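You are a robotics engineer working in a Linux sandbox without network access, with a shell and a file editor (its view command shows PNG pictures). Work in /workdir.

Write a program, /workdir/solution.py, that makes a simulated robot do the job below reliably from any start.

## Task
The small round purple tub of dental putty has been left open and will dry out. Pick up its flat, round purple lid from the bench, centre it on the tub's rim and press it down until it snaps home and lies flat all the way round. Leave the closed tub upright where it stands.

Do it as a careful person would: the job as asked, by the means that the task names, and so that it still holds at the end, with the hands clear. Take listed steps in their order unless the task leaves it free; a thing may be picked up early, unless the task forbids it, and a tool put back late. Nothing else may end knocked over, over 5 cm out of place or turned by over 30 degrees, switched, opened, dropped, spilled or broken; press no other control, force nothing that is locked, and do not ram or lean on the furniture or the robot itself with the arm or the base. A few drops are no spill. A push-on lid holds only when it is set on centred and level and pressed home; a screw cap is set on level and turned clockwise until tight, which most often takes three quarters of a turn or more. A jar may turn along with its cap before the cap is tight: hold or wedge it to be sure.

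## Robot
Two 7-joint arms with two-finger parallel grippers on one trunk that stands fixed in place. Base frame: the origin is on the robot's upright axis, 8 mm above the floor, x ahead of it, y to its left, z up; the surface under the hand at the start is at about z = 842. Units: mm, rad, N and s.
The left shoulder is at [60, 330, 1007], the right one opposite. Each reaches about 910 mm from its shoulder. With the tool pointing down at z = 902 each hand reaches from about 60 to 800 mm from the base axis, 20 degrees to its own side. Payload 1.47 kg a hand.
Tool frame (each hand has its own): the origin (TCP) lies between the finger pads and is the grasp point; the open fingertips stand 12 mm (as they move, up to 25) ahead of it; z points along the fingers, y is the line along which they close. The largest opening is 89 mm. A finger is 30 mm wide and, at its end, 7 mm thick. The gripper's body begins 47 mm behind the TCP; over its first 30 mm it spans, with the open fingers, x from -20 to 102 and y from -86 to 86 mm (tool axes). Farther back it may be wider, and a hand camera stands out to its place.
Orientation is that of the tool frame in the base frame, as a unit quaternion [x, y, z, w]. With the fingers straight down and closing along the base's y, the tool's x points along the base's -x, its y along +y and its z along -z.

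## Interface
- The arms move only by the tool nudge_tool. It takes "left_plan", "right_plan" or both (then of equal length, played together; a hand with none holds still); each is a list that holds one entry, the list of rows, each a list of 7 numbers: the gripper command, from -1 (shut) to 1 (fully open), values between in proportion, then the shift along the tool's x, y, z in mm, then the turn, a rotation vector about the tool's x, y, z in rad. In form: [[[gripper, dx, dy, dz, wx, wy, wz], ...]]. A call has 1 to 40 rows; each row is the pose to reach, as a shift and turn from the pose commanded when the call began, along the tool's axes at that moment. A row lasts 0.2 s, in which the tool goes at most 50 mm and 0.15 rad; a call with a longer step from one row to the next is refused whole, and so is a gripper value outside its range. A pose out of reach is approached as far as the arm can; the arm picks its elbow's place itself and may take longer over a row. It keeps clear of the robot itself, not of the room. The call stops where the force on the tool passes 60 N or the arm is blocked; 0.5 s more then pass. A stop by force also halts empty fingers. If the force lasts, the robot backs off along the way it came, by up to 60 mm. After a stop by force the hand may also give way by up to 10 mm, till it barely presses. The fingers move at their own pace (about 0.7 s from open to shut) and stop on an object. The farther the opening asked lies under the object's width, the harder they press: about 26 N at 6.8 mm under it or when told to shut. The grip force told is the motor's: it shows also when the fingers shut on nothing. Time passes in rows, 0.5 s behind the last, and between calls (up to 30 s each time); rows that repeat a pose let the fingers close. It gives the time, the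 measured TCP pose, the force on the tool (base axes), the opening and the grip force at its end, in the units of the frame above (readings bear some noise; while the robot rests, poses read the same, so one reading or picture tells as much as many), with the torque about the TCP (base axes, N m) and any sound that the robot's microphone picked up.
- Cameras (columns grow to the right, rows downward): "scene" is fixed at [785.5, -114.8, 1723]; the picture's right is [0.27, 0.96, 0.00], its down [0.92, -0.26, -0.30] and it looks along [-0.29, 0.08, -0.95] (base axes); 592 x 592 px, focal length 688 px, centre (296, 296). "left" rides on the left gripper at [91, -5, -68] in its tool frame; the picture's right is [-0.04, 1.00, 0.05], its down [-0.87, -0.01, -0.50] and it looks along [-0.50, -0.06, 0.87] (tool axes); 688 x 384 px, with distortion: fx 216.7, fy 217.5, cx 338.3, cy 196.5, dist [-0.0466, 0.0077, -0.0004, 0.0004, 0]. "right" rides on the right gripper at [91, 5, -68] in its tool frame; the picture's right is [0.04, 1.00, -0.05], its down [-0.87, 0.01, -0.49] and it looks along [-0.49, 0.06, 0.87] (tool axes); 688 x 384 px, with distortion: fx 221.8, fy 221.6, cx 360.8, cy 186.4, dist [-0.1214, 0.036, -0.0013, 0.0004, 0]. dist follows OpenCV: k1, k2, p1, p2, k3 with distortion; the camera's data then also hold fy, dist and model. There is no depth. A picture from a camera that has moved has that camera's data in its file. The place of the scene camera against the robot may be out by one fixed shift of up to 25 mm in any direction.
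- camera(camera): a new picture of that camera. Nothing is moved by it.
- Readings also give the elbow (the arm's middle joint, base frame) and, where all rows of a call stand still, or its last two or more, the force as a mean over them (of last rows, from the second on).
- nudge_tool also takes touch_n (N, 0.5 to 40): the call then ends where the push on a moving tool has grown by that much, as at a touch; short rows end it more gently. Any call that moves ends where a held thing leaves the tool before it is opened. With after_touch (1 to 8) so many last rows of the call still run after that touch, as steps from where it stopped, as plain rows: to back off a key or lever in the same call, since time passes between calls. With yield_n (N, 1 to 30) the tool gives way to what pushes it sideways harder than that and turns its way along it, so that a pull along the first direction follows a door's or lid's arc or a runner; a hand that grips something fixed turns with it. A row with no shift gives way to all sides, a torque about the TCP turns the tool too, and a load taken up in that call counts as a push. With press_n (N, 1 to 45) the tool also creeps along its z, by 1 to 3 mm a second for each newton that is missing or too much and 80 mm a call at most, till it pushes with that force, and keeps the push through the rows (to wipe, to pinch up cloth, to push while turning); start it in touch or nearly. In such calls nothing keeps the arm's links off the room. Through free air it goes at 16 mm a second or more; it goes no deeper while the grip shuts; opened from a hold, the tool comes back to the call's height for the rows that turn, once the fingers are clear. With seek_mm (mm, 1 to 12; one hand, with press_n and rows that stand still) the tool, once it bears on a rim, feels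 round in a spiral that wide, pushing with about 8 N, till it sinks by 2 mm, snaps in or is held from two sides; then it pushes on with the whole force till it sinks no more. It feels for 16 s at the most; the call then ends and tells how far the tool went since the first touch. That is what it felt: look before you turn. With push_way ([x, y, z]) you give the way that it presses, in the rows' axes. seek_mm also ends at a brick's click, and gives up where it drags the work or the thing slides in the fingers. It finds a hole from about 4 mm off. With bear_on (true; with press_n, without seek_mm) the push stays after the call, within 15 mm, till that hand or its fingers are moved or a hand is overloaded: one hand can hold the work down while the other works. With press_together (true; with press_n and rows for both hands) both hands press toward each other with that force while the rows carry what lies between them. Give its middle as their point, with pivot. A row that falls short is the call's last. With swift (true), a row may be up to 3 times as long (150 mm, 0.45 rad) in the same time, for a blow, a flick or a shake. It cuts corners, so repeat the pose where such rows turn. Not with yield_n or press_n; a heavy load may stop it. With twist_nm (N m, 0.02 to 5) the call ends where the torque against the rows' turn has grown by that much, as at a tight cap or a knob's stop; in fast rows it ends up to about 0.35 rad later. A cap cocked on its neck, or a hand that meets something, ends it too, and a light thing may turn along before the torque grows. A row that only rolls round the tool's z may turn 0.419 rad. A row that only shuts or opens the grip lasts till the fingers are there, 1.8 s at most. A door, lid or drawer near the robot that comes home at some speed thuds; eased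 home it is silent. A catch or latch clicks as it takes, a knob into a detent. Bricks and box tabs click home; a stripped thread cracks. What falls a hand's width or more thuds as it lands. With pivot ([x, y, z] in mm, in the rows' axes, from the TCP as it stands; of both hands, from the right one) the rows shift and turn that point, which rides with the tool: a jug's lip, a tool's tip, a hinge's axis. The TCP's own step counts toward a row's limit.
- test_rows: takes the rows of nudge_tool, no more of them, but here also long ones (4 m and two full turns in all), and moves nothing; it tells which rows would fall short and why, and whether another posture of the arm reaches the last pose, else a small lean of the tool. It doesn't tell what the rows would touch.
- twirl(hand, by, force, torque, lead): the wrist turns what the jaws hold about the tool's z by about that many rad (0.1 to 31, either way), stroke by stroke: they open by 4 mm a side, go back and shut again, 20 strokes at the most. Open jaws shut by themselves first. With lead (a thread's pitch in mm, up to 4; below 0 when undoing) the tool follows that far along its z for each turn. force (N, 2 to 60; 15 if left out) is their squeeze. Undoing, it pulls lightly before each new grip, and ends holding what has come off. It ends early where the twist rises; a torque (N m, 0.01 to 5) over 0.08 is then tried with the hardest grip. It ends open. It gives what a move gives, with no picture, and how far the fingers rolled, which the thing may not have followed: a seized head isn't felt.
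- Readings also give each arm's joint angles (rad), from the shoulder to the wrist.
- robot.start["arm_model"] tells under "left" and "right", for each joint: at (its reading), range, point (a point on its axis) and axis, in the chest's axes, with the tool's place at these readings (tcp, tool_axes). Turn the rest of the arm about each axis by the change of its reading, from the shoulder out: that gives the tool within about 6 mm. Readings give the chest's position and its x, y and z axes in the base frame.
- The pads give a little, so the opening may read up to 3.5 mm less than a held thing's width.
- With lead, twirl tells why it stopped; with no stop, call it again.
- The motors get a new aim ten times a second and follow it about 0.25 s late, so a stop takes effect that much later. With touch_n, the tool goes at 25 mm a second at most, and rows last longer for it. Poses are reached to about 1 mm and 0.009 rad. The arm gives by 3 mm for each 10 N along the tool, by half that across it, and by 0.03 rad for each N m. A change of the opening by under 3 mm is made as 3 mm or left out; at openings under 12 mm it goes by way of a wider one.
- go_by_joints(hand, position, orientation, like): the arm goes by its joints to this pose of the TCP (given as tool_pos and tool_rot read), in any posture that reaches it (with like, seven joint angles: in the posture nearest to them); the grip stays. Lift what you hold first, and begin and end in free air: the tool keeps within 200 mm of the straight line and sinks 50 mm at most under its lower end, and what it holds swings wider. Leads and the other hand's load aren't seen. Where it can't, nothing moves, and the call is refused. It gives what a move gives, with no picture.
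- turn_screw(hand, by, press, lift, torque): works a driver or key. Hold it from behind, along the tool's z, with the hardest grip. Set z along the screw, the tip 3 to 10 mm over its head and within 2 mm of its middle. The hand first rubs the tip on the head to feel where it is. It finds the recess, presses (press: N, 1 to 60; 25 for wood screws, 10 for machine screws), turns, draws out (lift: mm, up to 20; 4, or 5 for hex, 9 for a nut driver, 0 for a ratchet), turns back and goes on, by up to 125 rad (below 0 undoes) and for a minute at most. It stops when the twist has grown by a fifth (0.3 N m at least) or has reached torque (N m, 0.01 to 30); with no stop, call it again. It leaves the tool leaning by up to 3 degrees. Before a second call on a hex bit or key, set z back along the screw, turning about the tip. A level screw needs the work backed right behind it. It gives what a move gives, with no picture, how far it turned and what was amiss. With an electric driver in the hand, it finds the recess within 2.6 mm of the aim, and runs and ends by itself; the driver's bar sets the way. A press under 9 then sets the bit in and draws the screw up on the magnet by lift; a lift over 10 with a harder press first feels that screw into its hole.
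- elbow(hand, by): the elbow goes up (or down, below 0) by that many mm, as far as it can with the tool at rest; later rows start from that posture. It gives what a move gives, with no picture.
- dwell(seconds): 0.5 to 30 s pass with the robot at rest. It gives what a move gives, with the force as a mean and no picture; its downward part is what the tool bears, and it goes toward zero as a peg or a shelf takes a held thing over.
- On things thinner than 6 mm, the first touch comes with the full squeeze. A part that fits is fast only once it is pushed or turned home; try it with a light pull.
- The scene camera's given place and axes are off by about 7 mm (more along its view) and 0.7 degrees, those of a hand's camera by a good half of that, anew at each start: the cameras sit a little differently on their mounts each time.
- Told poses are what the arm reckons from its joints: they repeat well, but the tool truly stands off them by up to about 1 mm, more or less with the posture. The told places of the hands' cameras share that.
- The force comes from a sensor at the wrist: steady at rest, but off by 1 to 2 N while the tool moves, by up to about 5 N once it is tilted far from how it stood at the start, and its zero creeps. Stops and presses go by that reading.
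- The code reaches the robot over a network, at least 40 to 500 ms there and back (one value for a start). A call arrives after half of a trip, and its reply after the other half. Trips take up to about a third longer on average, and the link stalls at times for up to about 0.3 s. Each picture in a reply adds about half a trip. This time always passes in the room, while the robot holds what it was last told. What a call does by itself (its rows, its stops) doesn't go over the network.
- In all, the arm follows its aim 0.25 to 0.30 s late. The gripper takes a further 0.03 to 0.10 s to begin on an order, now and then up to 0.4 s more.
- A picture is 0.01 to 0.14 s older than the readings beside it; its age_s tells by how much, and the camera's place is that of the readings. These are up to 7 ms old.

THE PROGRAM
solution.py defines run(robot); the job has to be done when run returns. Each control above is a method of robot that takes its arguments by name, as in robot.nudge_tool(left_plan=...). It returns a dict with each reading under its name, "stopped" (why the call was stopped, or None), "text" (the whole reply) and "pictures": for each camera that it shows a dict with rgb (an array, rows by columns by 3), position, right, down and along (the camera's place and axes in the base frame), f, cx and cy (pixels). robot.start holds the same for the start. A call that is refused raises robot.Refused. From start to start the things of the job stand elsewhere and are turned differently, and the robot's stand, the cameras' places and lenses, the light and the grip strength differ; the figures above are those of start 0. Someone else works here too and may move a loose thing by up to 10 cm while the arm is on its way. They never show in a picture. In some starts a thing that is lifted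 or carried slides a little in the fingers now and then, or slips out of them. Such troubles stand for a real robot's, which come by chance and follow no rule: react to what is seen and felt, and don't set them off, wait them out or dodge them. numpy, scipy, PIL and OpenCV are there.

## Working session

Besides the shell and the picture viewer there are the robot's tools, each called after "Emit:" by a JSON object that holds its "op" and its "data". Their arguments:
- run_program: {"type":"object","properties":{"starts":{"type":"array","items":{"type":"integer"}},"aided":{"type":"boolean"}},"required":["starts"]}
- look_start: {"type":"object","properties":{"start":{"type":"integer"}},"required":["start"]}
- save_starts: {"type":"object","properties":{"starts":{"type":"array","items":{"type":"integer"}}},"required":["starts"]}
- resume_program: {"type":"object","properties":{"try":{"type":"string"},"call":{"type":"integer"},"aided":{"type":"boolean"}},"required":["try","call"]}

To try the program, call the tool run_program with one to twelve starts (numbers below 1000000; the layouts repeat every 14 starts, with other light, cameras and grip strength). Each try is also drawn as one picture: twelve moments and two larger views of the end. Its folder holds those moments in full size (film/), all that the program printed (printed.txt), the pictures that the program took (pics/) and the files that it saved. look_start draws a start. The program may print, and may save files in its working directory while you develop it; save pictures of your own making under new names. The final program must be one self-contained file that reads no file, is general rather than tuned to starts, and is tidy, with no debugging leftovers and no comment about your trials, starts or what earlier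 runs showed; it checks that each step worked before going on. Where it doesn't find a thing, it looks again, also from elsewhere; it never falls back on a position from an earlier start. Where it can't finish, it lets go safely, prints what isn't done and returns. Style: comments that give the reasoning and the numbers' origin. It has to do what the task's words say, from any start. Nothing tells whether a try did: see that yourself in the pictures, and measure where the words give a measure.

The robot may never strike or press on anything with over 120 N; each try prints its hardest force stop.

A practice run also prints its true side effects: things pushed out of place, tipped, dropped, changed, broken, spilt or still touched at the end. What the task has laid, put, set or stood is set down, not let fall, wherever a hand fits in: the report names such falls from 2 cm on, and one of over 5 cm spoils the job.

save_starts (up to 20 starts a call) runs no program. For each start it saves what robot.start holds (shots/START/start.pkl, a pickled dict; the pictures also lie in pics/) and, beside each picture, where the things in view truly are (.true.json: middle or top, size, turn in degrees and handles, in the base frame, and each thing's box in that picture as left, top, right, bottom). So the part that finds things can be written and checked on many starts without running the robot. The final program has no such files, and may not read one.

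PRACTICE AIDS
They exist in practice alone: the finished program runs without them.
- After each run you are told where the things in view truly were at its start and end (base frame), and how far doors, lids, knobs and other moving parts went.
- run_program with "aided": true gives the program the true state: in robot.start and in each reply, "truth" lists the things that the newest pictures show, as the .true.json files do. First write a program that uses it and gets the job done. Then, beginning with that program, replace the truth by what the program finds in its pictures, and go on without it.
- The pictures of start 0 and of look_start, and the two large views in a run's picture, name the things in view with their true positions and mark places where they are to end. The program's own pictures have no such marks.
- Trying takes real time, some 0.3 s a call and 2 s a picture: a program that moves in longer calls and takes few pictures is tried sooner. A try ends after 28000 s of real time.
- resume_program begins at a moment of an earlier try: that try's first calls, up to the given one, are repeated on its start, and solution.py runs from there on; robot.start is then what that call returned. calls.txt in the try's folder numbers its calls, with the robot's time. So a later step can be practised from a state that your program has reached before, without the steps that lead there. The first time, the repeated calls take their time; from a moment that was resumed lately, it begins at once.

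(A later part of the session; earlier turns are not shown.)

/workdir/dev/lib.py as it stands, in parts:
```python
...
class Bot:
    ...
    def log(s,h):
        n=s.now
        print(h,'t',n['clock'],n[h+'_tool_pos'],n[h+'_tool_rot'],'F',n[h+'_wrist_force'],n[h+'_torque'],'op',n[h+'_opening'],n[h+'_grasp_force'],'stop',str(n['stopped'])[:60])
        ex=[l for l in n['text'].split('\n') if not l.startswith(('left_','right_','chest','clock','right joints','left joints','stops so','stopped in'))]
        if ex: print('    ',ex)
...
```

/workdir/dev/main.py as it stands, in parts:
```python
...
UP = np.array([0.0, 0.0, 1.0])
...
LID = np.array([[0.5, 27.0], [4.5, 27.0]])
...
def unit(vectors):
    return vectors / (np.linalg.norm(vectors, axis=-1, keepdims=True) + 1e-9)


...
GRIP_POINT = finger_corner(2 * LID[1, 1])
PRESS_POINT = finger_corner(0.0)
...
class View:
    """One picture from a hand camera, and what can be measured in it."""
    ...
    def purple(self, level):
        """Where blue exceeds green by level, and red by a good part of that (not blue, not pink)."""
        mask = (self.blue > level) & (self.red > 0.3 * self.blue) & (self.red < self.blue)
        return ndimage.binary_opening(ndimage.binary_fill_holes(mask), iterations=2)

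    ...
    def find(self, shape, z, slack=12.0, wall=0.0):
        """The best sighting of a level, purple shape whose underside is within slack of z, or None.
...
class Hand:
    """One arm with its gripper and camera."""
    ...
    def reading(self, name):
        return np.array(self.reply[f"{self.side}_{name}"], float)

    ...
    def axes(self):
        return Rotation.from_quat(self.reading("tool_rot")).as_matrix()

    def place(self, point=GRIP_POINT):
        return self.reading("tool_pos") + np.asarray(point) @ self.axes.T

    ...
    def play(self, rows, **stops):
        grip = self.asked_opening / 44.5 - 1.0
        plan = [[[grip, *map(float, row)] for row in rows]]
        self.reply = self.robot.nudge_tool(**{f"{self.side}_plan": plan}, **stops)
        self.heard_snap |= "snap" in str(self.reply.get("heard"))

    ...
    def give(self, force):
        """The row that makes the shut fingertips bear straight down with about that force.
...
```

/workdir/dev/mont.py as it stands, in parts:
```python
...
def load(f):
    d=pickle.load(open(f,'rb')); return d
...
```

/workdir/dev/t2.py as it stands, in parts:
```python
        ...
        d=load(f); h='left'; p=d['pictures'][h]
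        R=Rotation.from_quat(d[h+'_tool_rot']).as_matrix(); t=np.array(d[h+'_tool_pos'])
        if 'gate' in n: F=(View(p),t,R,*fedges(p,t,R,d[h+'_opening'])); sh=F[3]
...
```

Emit:
{"op": "run_program", "data": {"starts": [100,101,103]}}

```text
start 100: the program ran to its end; ended at 108 s after 69 calls; force stops 0; side effects: none; picture: runs/011_start100/film.png
truly, at the start (base frame, mm): putty tub middle [719.0, 108.0, 868.0], turned 20.0 degrees; end lamp lower arm middle [564.0, -260.0, 1129.0], turned to 0.0 degrees (shut -30.0, open 30.0); end lamp swivel middle [531.0, -278.0, 897.0], turned to 0.0 degrees (shut -70.0, open 70.0); syringe screw plunger middle [746.0, 259.0, 946.0], turned to -0.0 degrees (shut 0.0, open 360.0); syringe screw plunger middle [745.0, 293.0, 946.0], turned to -0.0 degrees (shut 0.0, open 360.0); end lamp upper arm middle [727.0, -171.0, 1353.0], turned to 0.0 degrees (shut -35.0, open 35.0); dentine syringe middle [746.0, 259.0, 892.0], turned 98.0 degrees
truly, at the end (base frame, mm): end lamp lower arm middle [564.0, -260.0, 1129.0], turned to 0.0 degrees (shut -30.0, open 30.0); putty tub lid middle [714.0, 108.0, 887.0], turned 151.0 degrees; end lamp swivel middle [531.0, -278.0, 897.0], turned to 0.0 degrees (shut -70.0, open 70.0); syringe screw plunger middle [746.0, 259.0, 946.0], turned to -0.0 degrees (shut 0.0, open 360.0); dentine syringe middle [746.0, 259.0, 892.0], turned 98.0 degrees; syringe screw plunger middle [745.0, 293.0, 946.0], turned to -0.0 degrees (shut 0.0, open 360.0); syringe screw plunger middle [785.0, 260.0, 946.0], turned to -0.0 degrees (shut 0.0, open 360.0); syringe cap middle [746.0, 259.0, 863.0], turned 98.0 degrees; syringe screw plunger middle [765.0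, 293.0, 946.0], turned to 0.0 degrees (shut 0.0, open 360.0); dentine syringe middle [745.0, 293.0, 892.0], turned 94.0 degrees; syringe screw plunger middle [805.0, 260.0, 946.0], turned to 0.0 degrees (shut 0.0, open 360.0); dentine syringe middle [785.0, 260.0, 892.0], turned 96.0 degrees; syringe screw plunger middle [784.0, 294.0, 946.0], turned to -0.0 degrees (shut 0.0, open 360.0); dentine syringe rack middle [775.0, 277.0, 884.0], turned 91.0 degrees; dentine syringe middle [765.0, 293.0, 892.0], turned 81.0 degrees; felt polishing pad middle [844.0, 104.0, 858.0], turned 137.0 degrees
truly, parts that move: end lamp lower arm turns from -30 (shut) to 30 (open) degrees: 0 at the start, 0 to 0 on the way, 0 at the end; end lamp swivel turns from -70 (shut) to 70 (open) degrees: 0 at the start, 0 to 0 on the way, 0 at the end; syringe screw plunger turns from 0 (shut) to 360 (open) degrees: -0 at the start, -0 to -0 on the way, -0 at the end; syringe screw plunger turns from 0 (shut) to 360 (open) degrees: -0 at the start, -0 to -0 on the way, -0 at the end; end lamp upper arm turns from -35 (shut) to 35 (open) degrees: 0 at the start, 0 to 0 on the way, 0 at the end; teaching lamp swivel turns from -70 (shut) to 70 (open) degrees: -0 at the start, -0 to -0 on the way, -0 at the end; teaching lamp lower arm turns from -30 (shut) to 30 (open) degrees: 0 at the start, 0 to 0 on the way, 0 at the end; syringe screw plunger turns from 0 (shut) to 360 (open) degrees: -0 at the start, -0 to -0 on the way, -0 at the end
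Setback: the lid has slipped out of the fingers.
Setback: the lid has slipped out of the fingers.
The lid has snapped home and lies flat on the tub.

start 101: the program ran to its end; ended at 86 s after 42 calls; force stops 0; side effects: none; picture: runs/011_start101/film.png
truly, at the start (base frame, mm): putty tub middle [744.0, 98.0, 858.0], turned 49.0 degrees; end lamp lower arm middle [566.0, -275.0, 1120.0], turned to 0.0 degrees (shut -30.0, open 30.0); end lamp swivel middle [535.0, -296.0, 888.0], turned to 0.0 degrees (shut -70.0, open 70.0); syringe screw plunger middle [696.0, 259.0, 936.0], turned to 0.0 degrees (shut 0.0, open 360.0); syringe screw plunger middle [692.0, 293.0, 936.0], turned to 0.0 degrees (shut 0.0, open 360.0); dentine syringe middle [696.0, 259.0, 883.0], turned 104.0 degrees; syringe screw plunger middle [711.0, 295.0, 936.0], turned to 0.0 degrees (shut 0.0, open 360.0); dentine syringe middle [692.0, 293.0, 883.0], turned 100.0 degrees; syringe screw plunger middle [735.0, 264.0, 936.0], turned to 0.0 degrees (shut 0.0, open 360.0); syringe screw plunger middle [730.0, 298.0, 936.0], turned to 0.0 degrees (shut 0.0, open 360.0); dentine syringe middle [711.0, 295.0, 883.0], turned 87.0 degrees; syringe cap middle [692.0, 293.0, 853.0], turned 100.0 degrees; dentine syringe rack middle [723.0, 280.0, 874.0], turned 97.0 degrees; syringe screw plunger middle [754.0, 266.0, 936.0], turned to 0.0 degrees (shut 0.0, open 360.0); dentine syringe middle [735.0, 264.0, 883.0], turned 102.0 degrees; syringe screw plunger middle [673.0, 398.0, 936.0], turned to -0.0 degrees (shut 0.0, open 360.0)
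truly, at the end (base frame, mm): putty tub middle [743.0, 98.0, 858.0], turned 49.0 degrees; end lamp lower arm middle [566.0, -275.0, 1120.0], turned to 0.0 degrees (shut -30.0, open 30.0); teaching lamp lower arm middle [602.0, 519.0, 1104.0], turned to 0.0 degrees (shut -30.0, open 30.0); putty tub lid middle [743.0, 98.0, 877.0], turned 131.0 degrees; teaching lamp swivel middle [548.0, 497.0, 888.0], turned to -0.0 degrees (shut -70.0, open 70.0); syringe screw plunger middle [696.0, 259.0, 936.0], turned to 0.0 degrees (shut 0.0, open 360.0); end lamp swivel middle [535.0, -296.0, 888.0], turned to 0.0 degrees (shut -70.0, open 70.0); dentine syringe middle [696.0, 259.0, 883.0], turned 104.0 degrees; syringe screw plunger middle [692.0, 293.0, 936.0], turned to 0.0 degrees (shut 0.0, open 360.0); syringe screw plunger middle [735.0, 264.0, 936.0], turned to 0.0 degrees (shut 0.0, open 360.0); syringe screw plunger middle [711.0, 295.0, 936.0], turned to 0.0 degrees (shut 0.0, open 360.0); dentine syringe middle [692.0, 293.0, 883.0], turned 100.0 degrees; syringe screw plunger middle [754.0, 266.0, 936.0], turned to 0.0 degrees (shut 0.0, open 360.0); dentine syringe middle [735.0, 264.0, 883.0], turned 102.0 degrees; syringe screw plunger middle [730.0, 298.0, 936.0], turned to 0.0 degrees (shut 0.0, open 360.0); dentine syringe rack middle [723.0, 280.0, 874.0], turned 97.0 degrees
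truly, parts that move: end lamp lower arm turns from -30 (shut) to 30 (open) degrees: 0 at the start, 0 to 0 on the way, 0 at the end; end lamp swivel turns from -70 (shut) to 70 (open) degrees: 0 at the start, 0 to 0 on the way, 0 at the end; syringe screw plunger turns from 0 (shut) to 360 (open) degrees: 0 at the start, 0 to 0 on the way, 0 at the end; syringe screw plunger turns from 0 (shut) to 360 (open) degrees: 0 at the start, 0 to 0 on the way, 0 at the end; syringe screw plunger turns from 0 (shut) to 360 (open) degrees: 0 at the start, 0 to 0 on the way, 0 at the end; syringe screw plunger turns from 0 (shut) to 360 (open) degrees: 0 at the start, 0 to 0 on the way, 0 at the end; syringe screw plunger turns from 0 (shut) to 360 (open) degrees: 0 at the start, 0 to 0 on the way, 0 at the end; syringe screw plunger turns from 0 (shut) to 360 (open) degrees: 0 at the start, 0 to 0 on the way, 0 at the end
The lid has snapped home and lies flat on the tub.

start 103: the program ran to its end; ended at 63 s after 37 calls; force stops 0; side effects: none; picture: runs/011_start103/film.png
truly, at the start (base frame, mm): putty tub middle [758.0, 98.0, 864.0], turned -144.0 degrees; end lamp lower arm middle [596.0, -250.0, 1125.0], turned to 0.0 degrees (shut -30.0, open 30.0); end lamp swivel middle [564.0, -270.0, 893.0], turned to 0.0 degrees (shut -70.0, open 70.0); syringe screw plunger middle [748.0, 278.0, 941.0], turned to -0.0 degrees (shut 0.0, open 360.0); syringe screw plunger middle [745.0, 312.0, 941.0], turned to -0.0 degrees (shut 0.0, open 360.0); dentine syringe middle [748.0, 278.0, 888.0], turned 102.0 degrees; syringe screw plunger middle [765.0, 313.0, 941.0], turned to -0.0 degrees (shut 0.0, open 360.0); dentine syringe middle [745.0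, 312.0, 888.0], turned 98.0 degrees; syringe screw plunger middle [787.0, 281.0, 941.0], turned to -0.0 degrees (shut 0.0, open 360.0); dentine syringe middle [765.0, 313.0, 888.0], turned 85.0 degrees; syringe screw plunger middle [784.0, 315.0, 941.0], turned to -0.0 degrees (shut 0.0, open 360.0); dentine syringe rack middle [776.0, 297.0, 880.0], turned 95.0 degrees; dentine syringe middle [787.0, 281.0, 888.0], turned 100.0 degrees; syringe screw plunger middle [806.0, 282.0, 941.0], turned to 0.0 degrees (shut 0.0, open 360.0); syringe screw plunger middle [731.0, 417.0, 941.0], turned to -0.0 degrees (shut 0.0, open 360.0); dentine syringe middle [784.0, 315.0, 888.0], turned 96.0 degrees
truly, at the end (base frame, mm): end lamp lower arm middle [596.0, -250.0, 1125.0], turned to 0.0 degrees (shut -30.0, open 30.0); putty tub lid middle [755.0, 98.0, 883.0], turned 105.0 degrees; end lamp swivel middle [564.0, -270.0, 893.0], turned to 0.0 degrees (shut -70.0, open 70.0); syringe screw plunger middle [748.0, 278.0, 941.0], turned to -0.0 degrees (shut 0.0, open 360.0); dentine syringe middle [748.0, 278.0, 888.0], turned 102.0 degrees; syringe screw plunger middle [745.0, 312.0, 941.0], turned to -0.0 degrees (shut 0.0, open 360.0); syringe screw plunger middle [787.0, 281.0, 941.0], turned to -0.0 degrees (shut 0.0, open 360.0); syringe cap middle [748.0, 278.0, 859.0], turned 102.0 degrees; dappen dish middle [849.0, -15.0, 855.0], turned 64.0 degrees; syringe screw plunger middle [765.0, 313.0, 941.0], turned to -0.0 degrees (shut 0.0, open 360.0); dentine syringe middle [745.0, 312.0, 888.0], turned 98.0 degrees; end lamp upper arm middle [754.0, -153.0, 1349.0], turned to 0.0 degrees (shut -35.0, open 35.0); dentine syringe middle [787.0, 281.0, 888.0],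 turned 100.0 degrees; syringe screw plunger middle [806.0, 282.0, 941.0], turned to 0.0 degrees (shut 0.0, open 360.0); syringe screw plunger middle [784.0, 315.0, 941.0], turned to -0.0 degrees (shut 0.0, open 360.0); dentine syringe rack middle [776.0, 297.0, 880.0], turned 95.0 degrees
truly, parts that move: end lamp lower arm turns from -30 (shut) to 30 (open) degrees: 0 at the start, 0 to 0 on the way, 0 at the end; end lamp swivel turns from -70 (shut) to 70 (open) degrees: 0 at the start, 0 to 0 on the way, 0 at the end; syringe screw plunger turns from 0 (shut) to 360 (open) degrees: -0 at the start, -0 to -0 on the way, -0 at the end; syringe screw plunger turns from 0 (shut) to 360 (open) degrees: -0 at the start, -0 to -0 on the way, -0 at the end; syringe screw plunger turns from 0 (shut) to 360 (open) degrees: -0 at the start, -0 to -0 on the way, -0 at the end; syringe screw plunger turns from 0 (shut) to 360 (open) degrees: -0 at the start, -0 to -0 on the way, -0 at the end; syringe screw plunger turns from 0 (shut) to 360 (open) degrees: -0 at the start, -0 to -0 on the way, -0 at the end; syringe screw plunger turns from 0 (shut) to 360 (open) degrees: 0 at the start, 0 to 0 on the way, 0 at the end
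The lid has snapped home and lies flat on the tub.
```

```bash
cd /workdir && sed 's/ q \[[^]]*\]//; s/array//' runs/011_start100/log.txt | grep -v look | cut -c1-230; cat runs/011_start100/printed.txt; ls runs/011_start100
```

```text
   2.7 r park move [ 314.8 -400.  1077.9] [180.   0.] F [ 0.2  0.  -0.1] op 66.0 
   5.2 r close_tub park [ 285.7 -399.7 1077.8] [180.   0.] F [ 0.   0.  -0.5] op 66.0 
   8.3 l park move [ 314.7  400.2 1077.9] [180.   0.] F [ 0.3 -0.1 -0.2] op 66.0 
  10.8 l close_tub park [ 285.   400.  1077.6] [180.   0.] F [0.2 0.1 0.1] op 66.0 
  15.1 l survey move [ 478.3   18.3 1036.3] [ 0. 58.] F [-0.1 -0.4  0.2] op 66.0 
      find tub 842.0 (([721.1, 106.5, 850.3]), 1.0, 0.4) r 26.0
      find lid 850.3 (([ 769.4, -150.4,  852.4]), 1.0, 0.25) r 27.0
  19.4 l approach_lid move [ 727.8 -123.   947.8] [-31.  50.] F [-0.8 -0.5  0. ] op 66.0 
      find lid 852.4 (([ 769.3, -148.3,  852.5]), 1.0, 0.0) r 27.0
  21.2 l approach_lid move [ 768.8 -147.7  894. ] [-31.  50.] F [-0.4  0.1 -0.1] op 66.0 
      find lid 852.5 (([ 769.7, -148.4,  851.5]), 1.0, 0.0) r 27.0
  22.9 l pick_up move [ 769.8 -149.   864.1] [-31.  50.] F [-0.8 -0.3 -0.4] op 66.0 
  26.2 l pick_up lower [ 769.7 -149.   851. ] [-31.  50.] F [-0.5  0.2  0.7] op 66.0 ["stopped in row 13 (left hand): the force on the tool changed by as much as was asked; the commanded pose now lies on the row's line, as far alo
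      find lid 850.7 (([ 769.8, -148.3,  851.3]), 0.88, 0.0) r 27.11
  28.5 l pick_up set_fingers [ 770.  -148.9  852.4] [-31.  50.] F [-0.2  0.6  2.8] op 53.6 
  30.2 l pick_up move [ 770.2 -148.9  890. ] [-31.  50.] F [-0.7  0.  -0.2] op 53.6 
  35.7 l sight_tub move [619.3  77.1 891.1] [16. 50.] F [-0.1 -0.8  0.3] op 53.6 
      find tub 851.0 (([720.1, 107. , 852.1]), 1.0, 0.3) r 26.0
  37.5 l sight_tub move [660.4  91.1 890.7] [16. 50.] F [0.  0.  0.1] op 44.0 ['stopped in row 5 (left hand): the held thing left the tool; the commanded pose is now the measured one']
  39.2 l let_go set_fingers [660.6  90.8 890.7] [16. 50.] F [-0.4 -0.6  0.1] op 66.0 
  40.5 l let_go move [660.5  90.8 928.5] [16. 50.] F [-0.2 -0.4  0. ] op 66.0 
  42.1 l let_go set_fingers [660.1  91.1 927.9] [16. 50.] F [-0.2 -0.4  0.2] op 66.0 
      find lid 851.0 (([638.9,  82.7, 851.2]), 1.0, 0.0) r 27.11
  43.9 l approach_lid move [591.1  69.2 945.3] [16. 45.] F [-0.4  0.   0.5] op 66.0 
      find lid 851.2 (([639.5,  82.3, 851.1]), 1.0, 0.0) r 27.11
  46.0 l approach_lid move [639.9  81.  893.9] [16. 45.] F [-0.2 -1.   0.3] op 66.0 
      find lid 851.1 (([639.1,  82.6, 851. ]), 1.0, 0.0) r 27.11
  47.6 l pick_up move [639.1  83.7 864.8] [16. 45.] F [-0.2 -0.3  0.4] op 66.0 
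  51.0 l pick_up lower [639.   81.5 850.6] [16. 45.] F [-0.2 -0.5  0.9] op 66.0 ["stopped in row 14 (left hand): the force on the tool changed by as much as was asked; the commanded pose now lies on the row's line, as far along as
      find lid 851.0 (([639. ,  83. , 850.9]), 0.83, 0.0) r 27.11
  53.1 l pick_up set_fingers [639.5  82.3 852.4] [16. 45.] F [-0.6  0.1  3.6] op 53.2 
  54.9 l pick_up move [638.8  81.6 889.3] [16. 45.] F [-0.3 -0.4  0. ] op 53.2 
  56.2 l sight_tub move [619.5  78.1 890.3] [16.2 45. ] F [-0.2 -0.3  0.3] op 53.2 
      find tub 850.6 (([720. , 107.1, 851.7]), 1.0, 0.2) r 26.0
  57.9 l sight_tub move [647.5  85.4 889.9] [16.2 45. ] F [-0.1 -0.5  0.4] op 44.0 ['stopped in row 4 (left hand): the held thing left the tool; the commanded pose is now the measured one']
  59.6 l let_go set_fingers [647.5  85.7 890.1] [16.2 45. ] F [ 0.1 -0.3  0.4] op 66.0 
  60.9 l let_go move [647.6  85.5 927.7] [16.2 45. ] F [-0.1 -0.5  0. ] op 66.0 
  62.4 l let_go set_fingers [647.7  85.6 927.5] [16.2 45. ] F [ 0.  -0.6  0.1] op 66.0 
      find lid 850.6 (([622.7,  78.9, 850.3]), 1.0, 0.0) r 27.11
  64.5 l approach_lid move [574.2  65.3 945.2] [16.2 45. ] F [ 0.1 -0.4  0.5] op 66.0 
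      find lid 850.3 (([623.1,  78.7, 851.1]), 1.0, 0.0) r 27.11
  66.5 l approach_lid move [623.4  78.4 893.5] [16.2 45. ] F [ 0.2 -0.7  0. ] op 66.0 
      find lid 851.1 (([622.9,  79.4, 850.1]), 1.0, 0.0) r 27.11
  68.2 l pick_up move [623.   79.  863.6] [16.2 45. ] F [-0.1 -0.6  0.1] op 66.0 
  71.3 l pick_up lower [622.9  79.3 850.8] [16.2 45. ] F [-0.3 -0.2  0.8] op 66.0 ["stopped in row 12 (left hand): the force on the tool changed by as much as was asked; the commanded pose now lies on the row's line, as far along 
      find lid 850.1 (([622.8,  79.4, 850.3]), 0.88, 0.0) r 27.11
  73.5 l pick_up set_fingers [623.   79.2 852.7] [16.2 45. ] F [ 0.1 -0.6  2.9] op 53.2 
  75.2 l pick_up move [622.2  80.  888.5] [16.2 45. ] F [-0.2 -0.5 -0.2] op 53.2 
  76.4 l sight_tub move [619.9  77.9 891.3] [16.2 45. ] F [-0.2 -0.1  0.1] op 53.2 
      find tub 850.8 (([720.1, 107. , 852.2]), 1.0, 0.2) r 26.0
  79.0 l sight_tub move [661.8  90.  890.2] [16.2 45. ] F [-0.5 -0.6  0.2] op 52.9 
      find tub 850.8 (([720.2, 107.3, 851.8]), 1.0, 0.0) r 26.0
  81.4 l set_on move [720.4 107.3 890.8] [16.2 45. ] F [-0.2 -0.7  0. ] op 52.9 
      find lid 890.8 (([721.1, 106.8, 885.5]), 0.96, 0.0) r 27.11
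  83.2 l set_on lower [719.4 107.7 889.7] [16.2 45. ] F [-0.3 -0.3  0.4] op 52.9 ["stopped in row 4 (left hand): the force on the tool changed by as much as was asked; the commanded pose now lies on the row's line, as far along as
      find lid 889.7 (([720.3, 107.2, 884.3]), 0.92, 0.0) r 27.11
  85.3 l set_on set_fingers [719.8 108.5 889.5] [16.2 45. ] F [-0.3 -0.8 -0.1] op 66.5 
  86.4 l set_on move [719.4 108.3 905.3] [16.2 45. ] F [ 0.  -0.7 -0.1] op 66.5 
      find lid 884.8 (([720.2, 107.3, 884.3]), 1.0, 0.0) r 27.11
  88.8 l press_home set_fingers [720.9 108.8 903.1] [16.2 45. ] F [-0.2 -0.7 -0.1] op 0.0 
  89.9 l press_home move [720.4 107.5 897.9] [16.2 45. ] F [-0.2 -0.7  0.1] op 0.0 
  92.3 l press_home lower [720.8 106.9 891.7] [16.2 45. ] F [-0.3 -0.8  0.6] op 0.0 ["stopped in row 9 (left hand): the force on the tool changed by as much as was asked; the commanded pose now lies on the row's line, as far along
  93.4 l press_home push [719.4 107.  891.6] [16.2 45. ] F [-0.6 -0.5  5.3] op 0.0 
 100.1 l press_home push [726.6 106.5 916.5] [16.2 45. ] F [-0.4 -0.9  0.2] op 0.0 ['a touch in row 22; it went on from row 25', 'heard: snap']
 101.4 l press_home move [677.2  96.  914.8] [16.2 45. ] F [ 0.1 -0.6 -0.2] op 0.0 
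      find lid 884.8 (([715.6, 107.3, 883.6]), 0.92, 0.0) r 27.11
 102.9 l let_go move [676.5  94.6 926.1] [16.2 45. ] F [ 0.  -0.8 -0.2] op 0.0 
 105.0 l let_go set_fingers [675.6  95.  928.1] [16.2 45. ] F [-0.3 -0.7  0.3] op 66.0 
 107.9 l withdraw move [ 480.2   20.4 1035.1] [ 0. 58.] F [-0.3 -0.5  0.1] op 66.0 
Setback: the lid has slipped out of the fingers.
Setback: the lid has slipped out of the fingers.
The lid has snapped home and lies flat on the tub.
calls.txt
film
film.png
log.txt
pics
printed.txt
solution.py
v01.pkl
v02.pkl
v03.pkl
v04.pkl
v05.pkl
v06.pkl
v07.pkl
v08.pkl
v09.pkl
v10.pkl
v11.pkl
v12.pkl
v13.pkl
v14.pkl
v15.pkl
v16.pkl
v17.pkl
v18.pkl
v19.pkl
v20.pkl
v21.pkl
```

View /workdir/runs/011_start100/film.png

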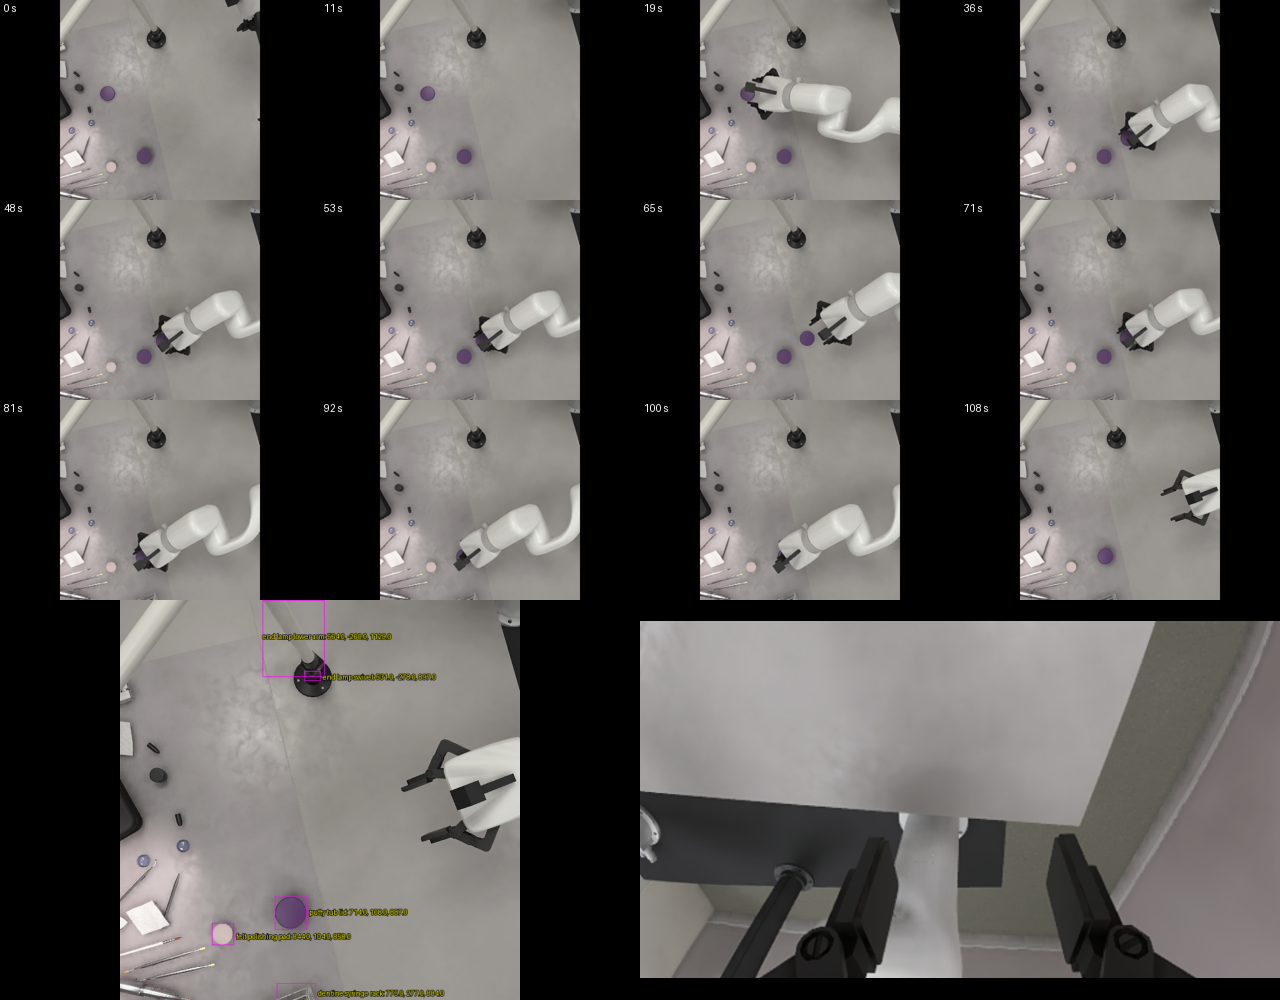

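```bash
cd /workdir && cat > dev/held.py <<'E'
import sys,glob; sys.path.insert(0,'dev')
from main import *; from mont import *
np.set_printoptions(precision=1,suppress=True,linewidth=200)
for run in sys.argv[1:]:
    print(run)
    for f in sorted(glob.glob(run+'/v*.pkl')):
        d=load(f); r=d['reply']; s=d['side']; o=r[s+'_opening']
        if not 47<o<58: continue
        R=Rotation.from_quat(r[s+'_tool_rot']).as_matrix(); c=r[s+'_tool_pos']+R@GRIP_POINT
        a=View(d['pic'],0).find(LID,c[2],15); h=unit(R[:,2]*[1,1,0])
        print('  ',f[-7:],r['clock'],o,r[s+'_grasp_force'],a and (np.array([h,R[:,1],UP])@(a.place-c),round(a.support,2)))
E
python dev/held.py runs/011_start*; sed 's/array//' runs/011_start101/log.txt | grep -v -e look -e find | cut -c1-200
```

```text
runs/011_start100
   v06.pkl 35.7 53.6 23.8 (array([ 0.1,  0.4, -1. ]), 1.0)
   v11.pkl 56.2 53.2 22.8 (array([ 0.2,  0.4, -1.5]), 1.0)
   v16.pkl 76.4 53.2 23.7 (array([ 0.3,  1.2, -1.4]), 1.0)
   v17.pkl 79.0 52.9 26.3 (array([ 0.9,  0.3, -4.4]), 0.92)
   v18.pkl 81.4 52.9 26.4 (array([ 0.6,  0.7, -4.6]), 0.96)
   v19.pkl 83.2 52.9 25.8 (array([ 0.8,  0.7, -4.7]), 0.92)
runs/011_start101
   v08.pkl 51.1 53.1 23.3 (array([ 0.4,  0.5, -2.7]), 0.96)
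   v09.pkl 53.6 53.1 22.9 (array([ 0.1,  0.3, -2.7]), 0.88)
   v10.pkl 56.6 53.1 23.1 (array([ 0.1,  0.5, -4.6]), 1.0)
   v11.pkl 59.2 53.1 23.2 (array([ 0.2,  0.1, -4.4]), 1.0)
runs/011_start103
   v06.pkl 33.9 54.0 24.0 (array([-0.3, -0. , -1.6]), 1.0)
   v07.pkl 35.7 54.0 24.1 (array([-0.5, -0.3, -1.8]), 0.92)
   v08.pkl 37.7 54.0 23.7 (array([-0.5, -0.2, -1.7]), 0.92)
   v09.pkl 39.7 54.0 23.9 (array([-0.4, -0.1, -1.5]), 0.92)
   3.1 r park move [ 315.  -400.3 1077.7] [180.   0.] F [ 0.3  0.1 -0.4] op 66.0 q [0.775, -1.012, -0.536, 2.258, -0.461, 1.798, -2.784] 
   5.9 r close_tub park [ 285.1 -399.6 1077.2] [180.   0.] F [ 0.3  0.3 -0.3] op 66.0 q [-0.209, -0.761, -0.044, 2.292, -0.03, 1.614, -0.239] 
   9.4 l park move [ 314.4  400.1 1077.8] [180.   0.] F [ 0.  -0.1  0.1] op 66.0 q [0.74, -0.995, -0.524, 2.26, -0.443, 1.784, -2.803] 
  12.1 l close_tub park [ 283.9  399.9 1077.9] [180.   0.] F [ 0.  -0.1  0.3] op 66.0 q [-0.237, -0.764, -0.028, 2.293, -0.019, 1.616, -0.255] 
  16.6 l survey move [ 479.5   18.7 1035. ] [ 0. 58.] F [-0.9  0.4 -0.9] op 66.0 q [-0.531, -0.857, 1.239, 2.452, 0.272, 0.25, 0.668] 
  19.2 l choose_hand move [ 480.2   20.1 1034.7] [ 0. 58.] F [-0.8  0.7 -1. ] op 66.0 q [-0.531, -0.853, 1.237, 2.454, 0.272, 0.246, 0.665] 
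  23.7 l park move [ 283.3  400.6 1078.7] [0. 0.] F [ 0.  -0.1 -0.3] op 66.0 q [-0.222, -0.773, -0.04, 2.295, -0.028, 1.616, -0.251] 
  28.6 r survey move [ 478.1   20.  1035.4] [ 0. 58.] F [ 0.9 -1.1 -0.3] op 66.0 q [-0.595, -0.867, 1.321, 2.347, 0.22, 0.302, 0.768] 
  33.4 r approach_lid move [ 717.  -108.   935.2] [-23.4  45. ] F [ 1.3 -1.1  0. ] op 66.0 q [-1.789, -0.852, 1.984, 1.714, 0.281, 0.478, 0.77] 
  35.7 r approach_lid move [ 760.  -126.6  883.7] [-23.4  45. ] F [ 1.  -0.9 -0.3] op 66.0 q [-1.99, -0.967, 2.117, 1.588, 0.337, 0.415, 0.74] 
  37.8 r pick_up move [ 759.7 -127.   855.5] [-23.4  45. ] F [ 1. -1.  0.] op 66.0 q [-2.002, -1.009, 2.145, 1.6, 0.36, 0.367, 0.75] 
  41.4 r pick_up lower [ 760.7 -126.4  840.7] [-23.4  45. ] F [ 1.  -1.2  0.5] op 66.0 q [-2.012, -1.035, 2.159, 1.595, 0.372, 0.347, 0.756] ["stopped in row 14 (right hand): the force on the tool cha
  44.0 r pick_up set_fingers [ 760.9 -126.1  842.5] [-23.4  45. ] F [ 0.6 -1.1  2.6] op 53.5 q [-2.011, -1.033, 2.157, 1.595, 0.37, 0.347, 0.756] 
  45.9 r pick_up move [ 760.3 -126.6  879.1] [-23.4  45. ] F [ 1.1 -1.  -0.4] op 53.5 q [-1.993, -0.972, 2.122, 1.59, 0.36, 0.408, 0.728] 
  51.1 r sight_tub move [646.2  75.1 879.5] [13.6 45. ] F [ 1.2 -0.8 -0.5] op 53.1 q [-1.817, -0.716, 2.384, 1.817, 0.304, 0.089, 0.346] 
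  53.6 r sight_tub move [686.4  83.8 880.4] [13.6 45. ] F [ 1.2 -1.1 -0.4] op 53.1 q [-1.965, -0.787, 2.477, 1.637, 0.316, 0.143, 0.302] 
  56.6 r set_on move [745.2  98.8 880.6] [13.6 45. ] F [ 0.8 -0.7 -0.3] op 53.1 q [-2.152, -0.944, 2.564, 1.302, 0.278, 0.274, 0.319] 
  59.2 r set_on lower [744.7  98.2 878.5] [13.6 45. ] F [ 1.3 -1.   0.5] op 53.1 q [-2.152, -0.946, 2.564, 1.306, 0.281, 0.269, 0.318] ["stopped in row 6 (right hand): the force on the tool changed by
  61.7 r set_on set_fingers [744.8  98.2 878.6] [13.6 45. ] F [ 1.1 -1.1 -0.3] op 66.0 q [-2.152, -0.946, 2.564, 1.306, 0.281, 0.269, 0.318] 
  63.0 r set_on move [744.6  98.8 894.9] [13.6 45. ] F [ 1.1 -0.9 -0.5] op 66.0 q [-2.145, -0.925, 2.553, 1.297, 0.279, 0.3, 0.314] 
  65.9 r press_home set_fingers [746.5  99.1 892.6] [13.6 45. ] F [ 1.  -0.9 -0.5] op 0.0 q [-2.145, -0.925, 2.553, 1.297, 0.279, 0.298, 0.314] 
  67.2 r press_home move [744.3  98.6 887.6] [13.6 45. ] F [ 1.3 -1.  -0.4] op 0.0 q [-2.14, -0.925, 2.553, 1.314, 0.283, 0.284, 0.314] 
  69.8 r press_home lower [745.8  98.2 881.6] [13.6 45. ] F [ 1.1 -1.2  0.3] op 0.0 q [-2.145, -0.939, 2.557, 1.307, 0.288, 0.278, 0.311] ["stopped in row 8 (right hand): the force on the tool changed
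  71.1 r press_home push [745.3  98.  881.4] [13.6 45. ] F [ 1.4 -0.6  5.4] op 0.0 q [-2.142, -0.939, 2.552, 1.309, 0.288, 0.279, 0.311] 
  77.0 r press_home push [757.8 105.9 925.2] [13.6 45. ] F [ 0.9 -1.1 -0.3] op 0.0 q [-2.119, -0.929, 2.499, 1.276, 0.326, 0.257, 0.307] ['a touch in row 18; it went on from row 25', 'heard: snap']
  78.7 r press_home move [700.9  87.2 904.9] [13.6 45. ] F [ 1.1 -0.8 -0.5] op 0.0 q [-1.988, -0.784, 2.466, 1.557, 0.321, 0.225, 0.274] 
  80.6 r let_go move [701.   87.4 915.8] [13.6 45. ] F [ 1.2 -1.  -0.3] op 0.0 q [-1.972, -0.773, 2.443, 1.548, 0.318, 0.253, 0.284] 
  82.9 r let_go set_fingers [700.1  87.1 918.2] [13.6 45. ] F [ 1.  -1.2 -0.6] op 66.0 q [-1.969, -0.775, 2.44, 1.552, 0.319, 0.244, 0.286] 
  86.2 r withdraw move [ 479.7   20.5 1034.9] [ 0. 58.] F [ 1.2 -1.5 -0.8] op 66.0 q [-0.609, -0.869, 1.33, 2.334, 0.244, 0.318, 0.745] 
```

```bash
cd /workdir && tail -14 runs/011_start100/calls.txt | cut -c1-150; cat > dev/x1.py <<'E'


def run(robot):
    np.set_printoptions(precision=1,suppress=True,linewidth=250)
    h=Hand(robot,'left'); h.asked_opening=0.0
    def show(t): print(t,h.place(PRESS_POINT),h.reading('wrist_force'),Rotation.from_matrix(h.axes@A0.T).as_rotvec()*1000,str(h.reply['stopped'])[:300],h.reply.get('heard'))
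    A0=h.axes; show('start'); print(h.give(36)*[1,1,1,1e3,1e3,1e3],h.reading('joint angles'))
    for k in range(4):
        h.play([h.give(6)*s for s in (.5,1,1,1)]); show(k)
    h.play([h.give(f) for f in np.linspace(0,40,20)[1:]],touch_n=20); show('touch')
    h.play(np.zeros((3,6))); show('hold')
E
cat dev/main.py dev/x1.py > solution.py
```

```text
56 83.4 s camera
57 85.3 s nudge_tool
58 86.4 s nudge_tool
59 86.5 s camera
60 88.8 s nudge_tool
61 89.9 s nudge_tool
62 92.3 s nudge_tool
63 93.4 s nudge_tool
64 100.1 s nudge_tool
65 101.4 s nudge_tool
66 101.6 s camera
67 102.9 s nudge_tool
68 105.0 s nudge_tool
69 107.9 s nudge_tool
```

Emit:
{"op": "resume_program", "data": {"try": "011_start100", "call": 62}}

```text
start 100: the program ran to its end; ended at 103 s after 6 calls; force stops 0; side effects: putty tub/cap is still touched; picture: runs/012_start100/film.png
truly, at the start (base frame, mm): putty tub middle [719.0, 108.0, 868.0], turned 20.0 degrees; end lamp lower arm middle [564.0, -260.0, 1129.0], turned to 0.0 degrees (shut -30.0, open 30.0); end lamp swivel middle [531.0, -278.0, 897.0], turned to 0.0 degrees (shut -70.0, open 70.0); syringe screw plunger middle [746.0, 259.0, 946.0], turned to -0.0 degrees (shut 0.0, open 360.0); syringe screw plunger middle [745.0, 293.0, 946.0], turned to -0.0 degrees (shut 0.0, open 360.0); end lamp upper arm middle [727.0, -171.0, 1353.0], turned to 0.0 degrees (shut -35.0, open 35.0); dentine syringe middle [746.0, 259.0, 892.0], turned 98.0 degrees
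truly, at the end (base frame, mm): putty tub middle [714.0, 108.0, 868.0], turned 18.0 degrees; putty tub lid middle [714.0, 108.0, 887.0], turned 151.0 degrees; felt polishing pad middle [844.0, 104.0, 858.0], turned 137.0 degrees; dentine syringe middle [746.0, 259.0, 892.0], turned 98.0 degrees; syringe screw plunger middle [746.0, 259.0, 946.0], turned to -0.0 degrees (shut 0.0, open 360.0); dentine syringe middle [785.0, 260.0, 892.0], turned 96.0 degrees; syringe screw plunger middle [785.0, 260.0, 946.0], turned to -0.0 degrees (shut 0.0, open 360.0); syringe screw plunger middle [805.0, 260.0, 946.0], turned to 0.0 degrees (shut 0.0, open 360.0); dentine syringe rack middle [775.0, 277.0, 884.0], turned 91.0 degrees; dentine syringe middle [745.0, 293.0, 892.0], turned 94.0 degrees; syringe screw plunger middle [745.0, 293.0, 946.0], turned to -0.0 degrees (shut 0.0, open 360.0); dentine syringe middle [765.0, 293.0, 892.0], turned 81.0 degrees; syringe screw plunger middle [765.0, 293.0, 946.0], turned to 0.0 degrees (shut 0.0, open 360.0); dentine syringe middle [784.0, 294.0, 892.0], turned 92.0 degrees; syringe screw plunger middle [784.0, 294.0, 946.0], turned to -0.0 degrees (shut 0.0, open 360.0); syringe screw plunger middle [804.0, 294.0, 946.0], turned to -0.0 degrees (shut 0.0, open 360.0)
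truly, parts that move: end lamp lower arm turns from -30 (shut) to 30 (open) degrees: 0 at the start, 0 to 0 on the way, 0 at the end; end lamp swivel turns from -70 (shut) to 70 (open) degrees: 0 at the start, 0 to 0 on the way, 0 at the end; syringe screw plunger turns from 0 (shut) to 360 (open) degrees: -0 at the start, -0 to -0 on the way, -0 at the end; syringe screw plunger turns from 0 (shut) to 360 (open) degrees: -0 at the start, -0 to -0 on the way, -0 at the end; end lamp upper arm turns from -35 (shut) to 35 (open) degrees: 0 at the start, 0 to 0 on the way, 0 at the end; teaching lamp swivel turns from -70 (shut) to 70 (open) degrees: -0 at the start, -0 to -0 on the way, -0 at the end; teaching lamp lower arm turns from -30 (shut) to 30 (open) degrees: 0 at the start, 0 to 0 on the way, 0 at the end; syringe screw plunger turns from 0 (shut) to 360 (open) degrees: -0 at the start, -0 to -0 on the way, -0 at the end
start [720.9 107.1 891.7] [-0.3 -0.8  0.6] [0. 0. 0.] stopped in row 9 (left hand): the force on the tool changed by as much as was asked; the commanded pose now lies on the row's line, as far along as the tool got None
[-26.   -2.5  12.   23.4 -43.   21.9] [-1.8 -1.   2.   1.8  0.7  0.3  0.4]
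0 [719.3 106.8 891.6] [-0.2 -1.   6. ] [ 1.  -1.7 -1.9] None None
1 [718.9 106.7 891.4] [ 0.2 -0.7 10.5] [ 3.6 -1.3 -3. ] None None
2 [718.  106.9 890.4] [ 2.  -0.1 13.7] [ 0.4  2.7 -2. ] None snap
3 [717.7 106.9 890.1] [ 2.6 -0.5 19. ] [ 5.4 -1.1 -2.3] None None
touch [715.  106.9 890.7] [ 0.  -1.   2.5] [11.8  4.3 -3.7] stopped in row 13 (left hand): the force on the tool changed by as much as was asked; the commanded pose now lies on the row's line, as far along as the tool got None
hold [714.9 107.  890.6] [ 0.  -0.8  2.3] [12.6  6.3 -1. ] None None
```

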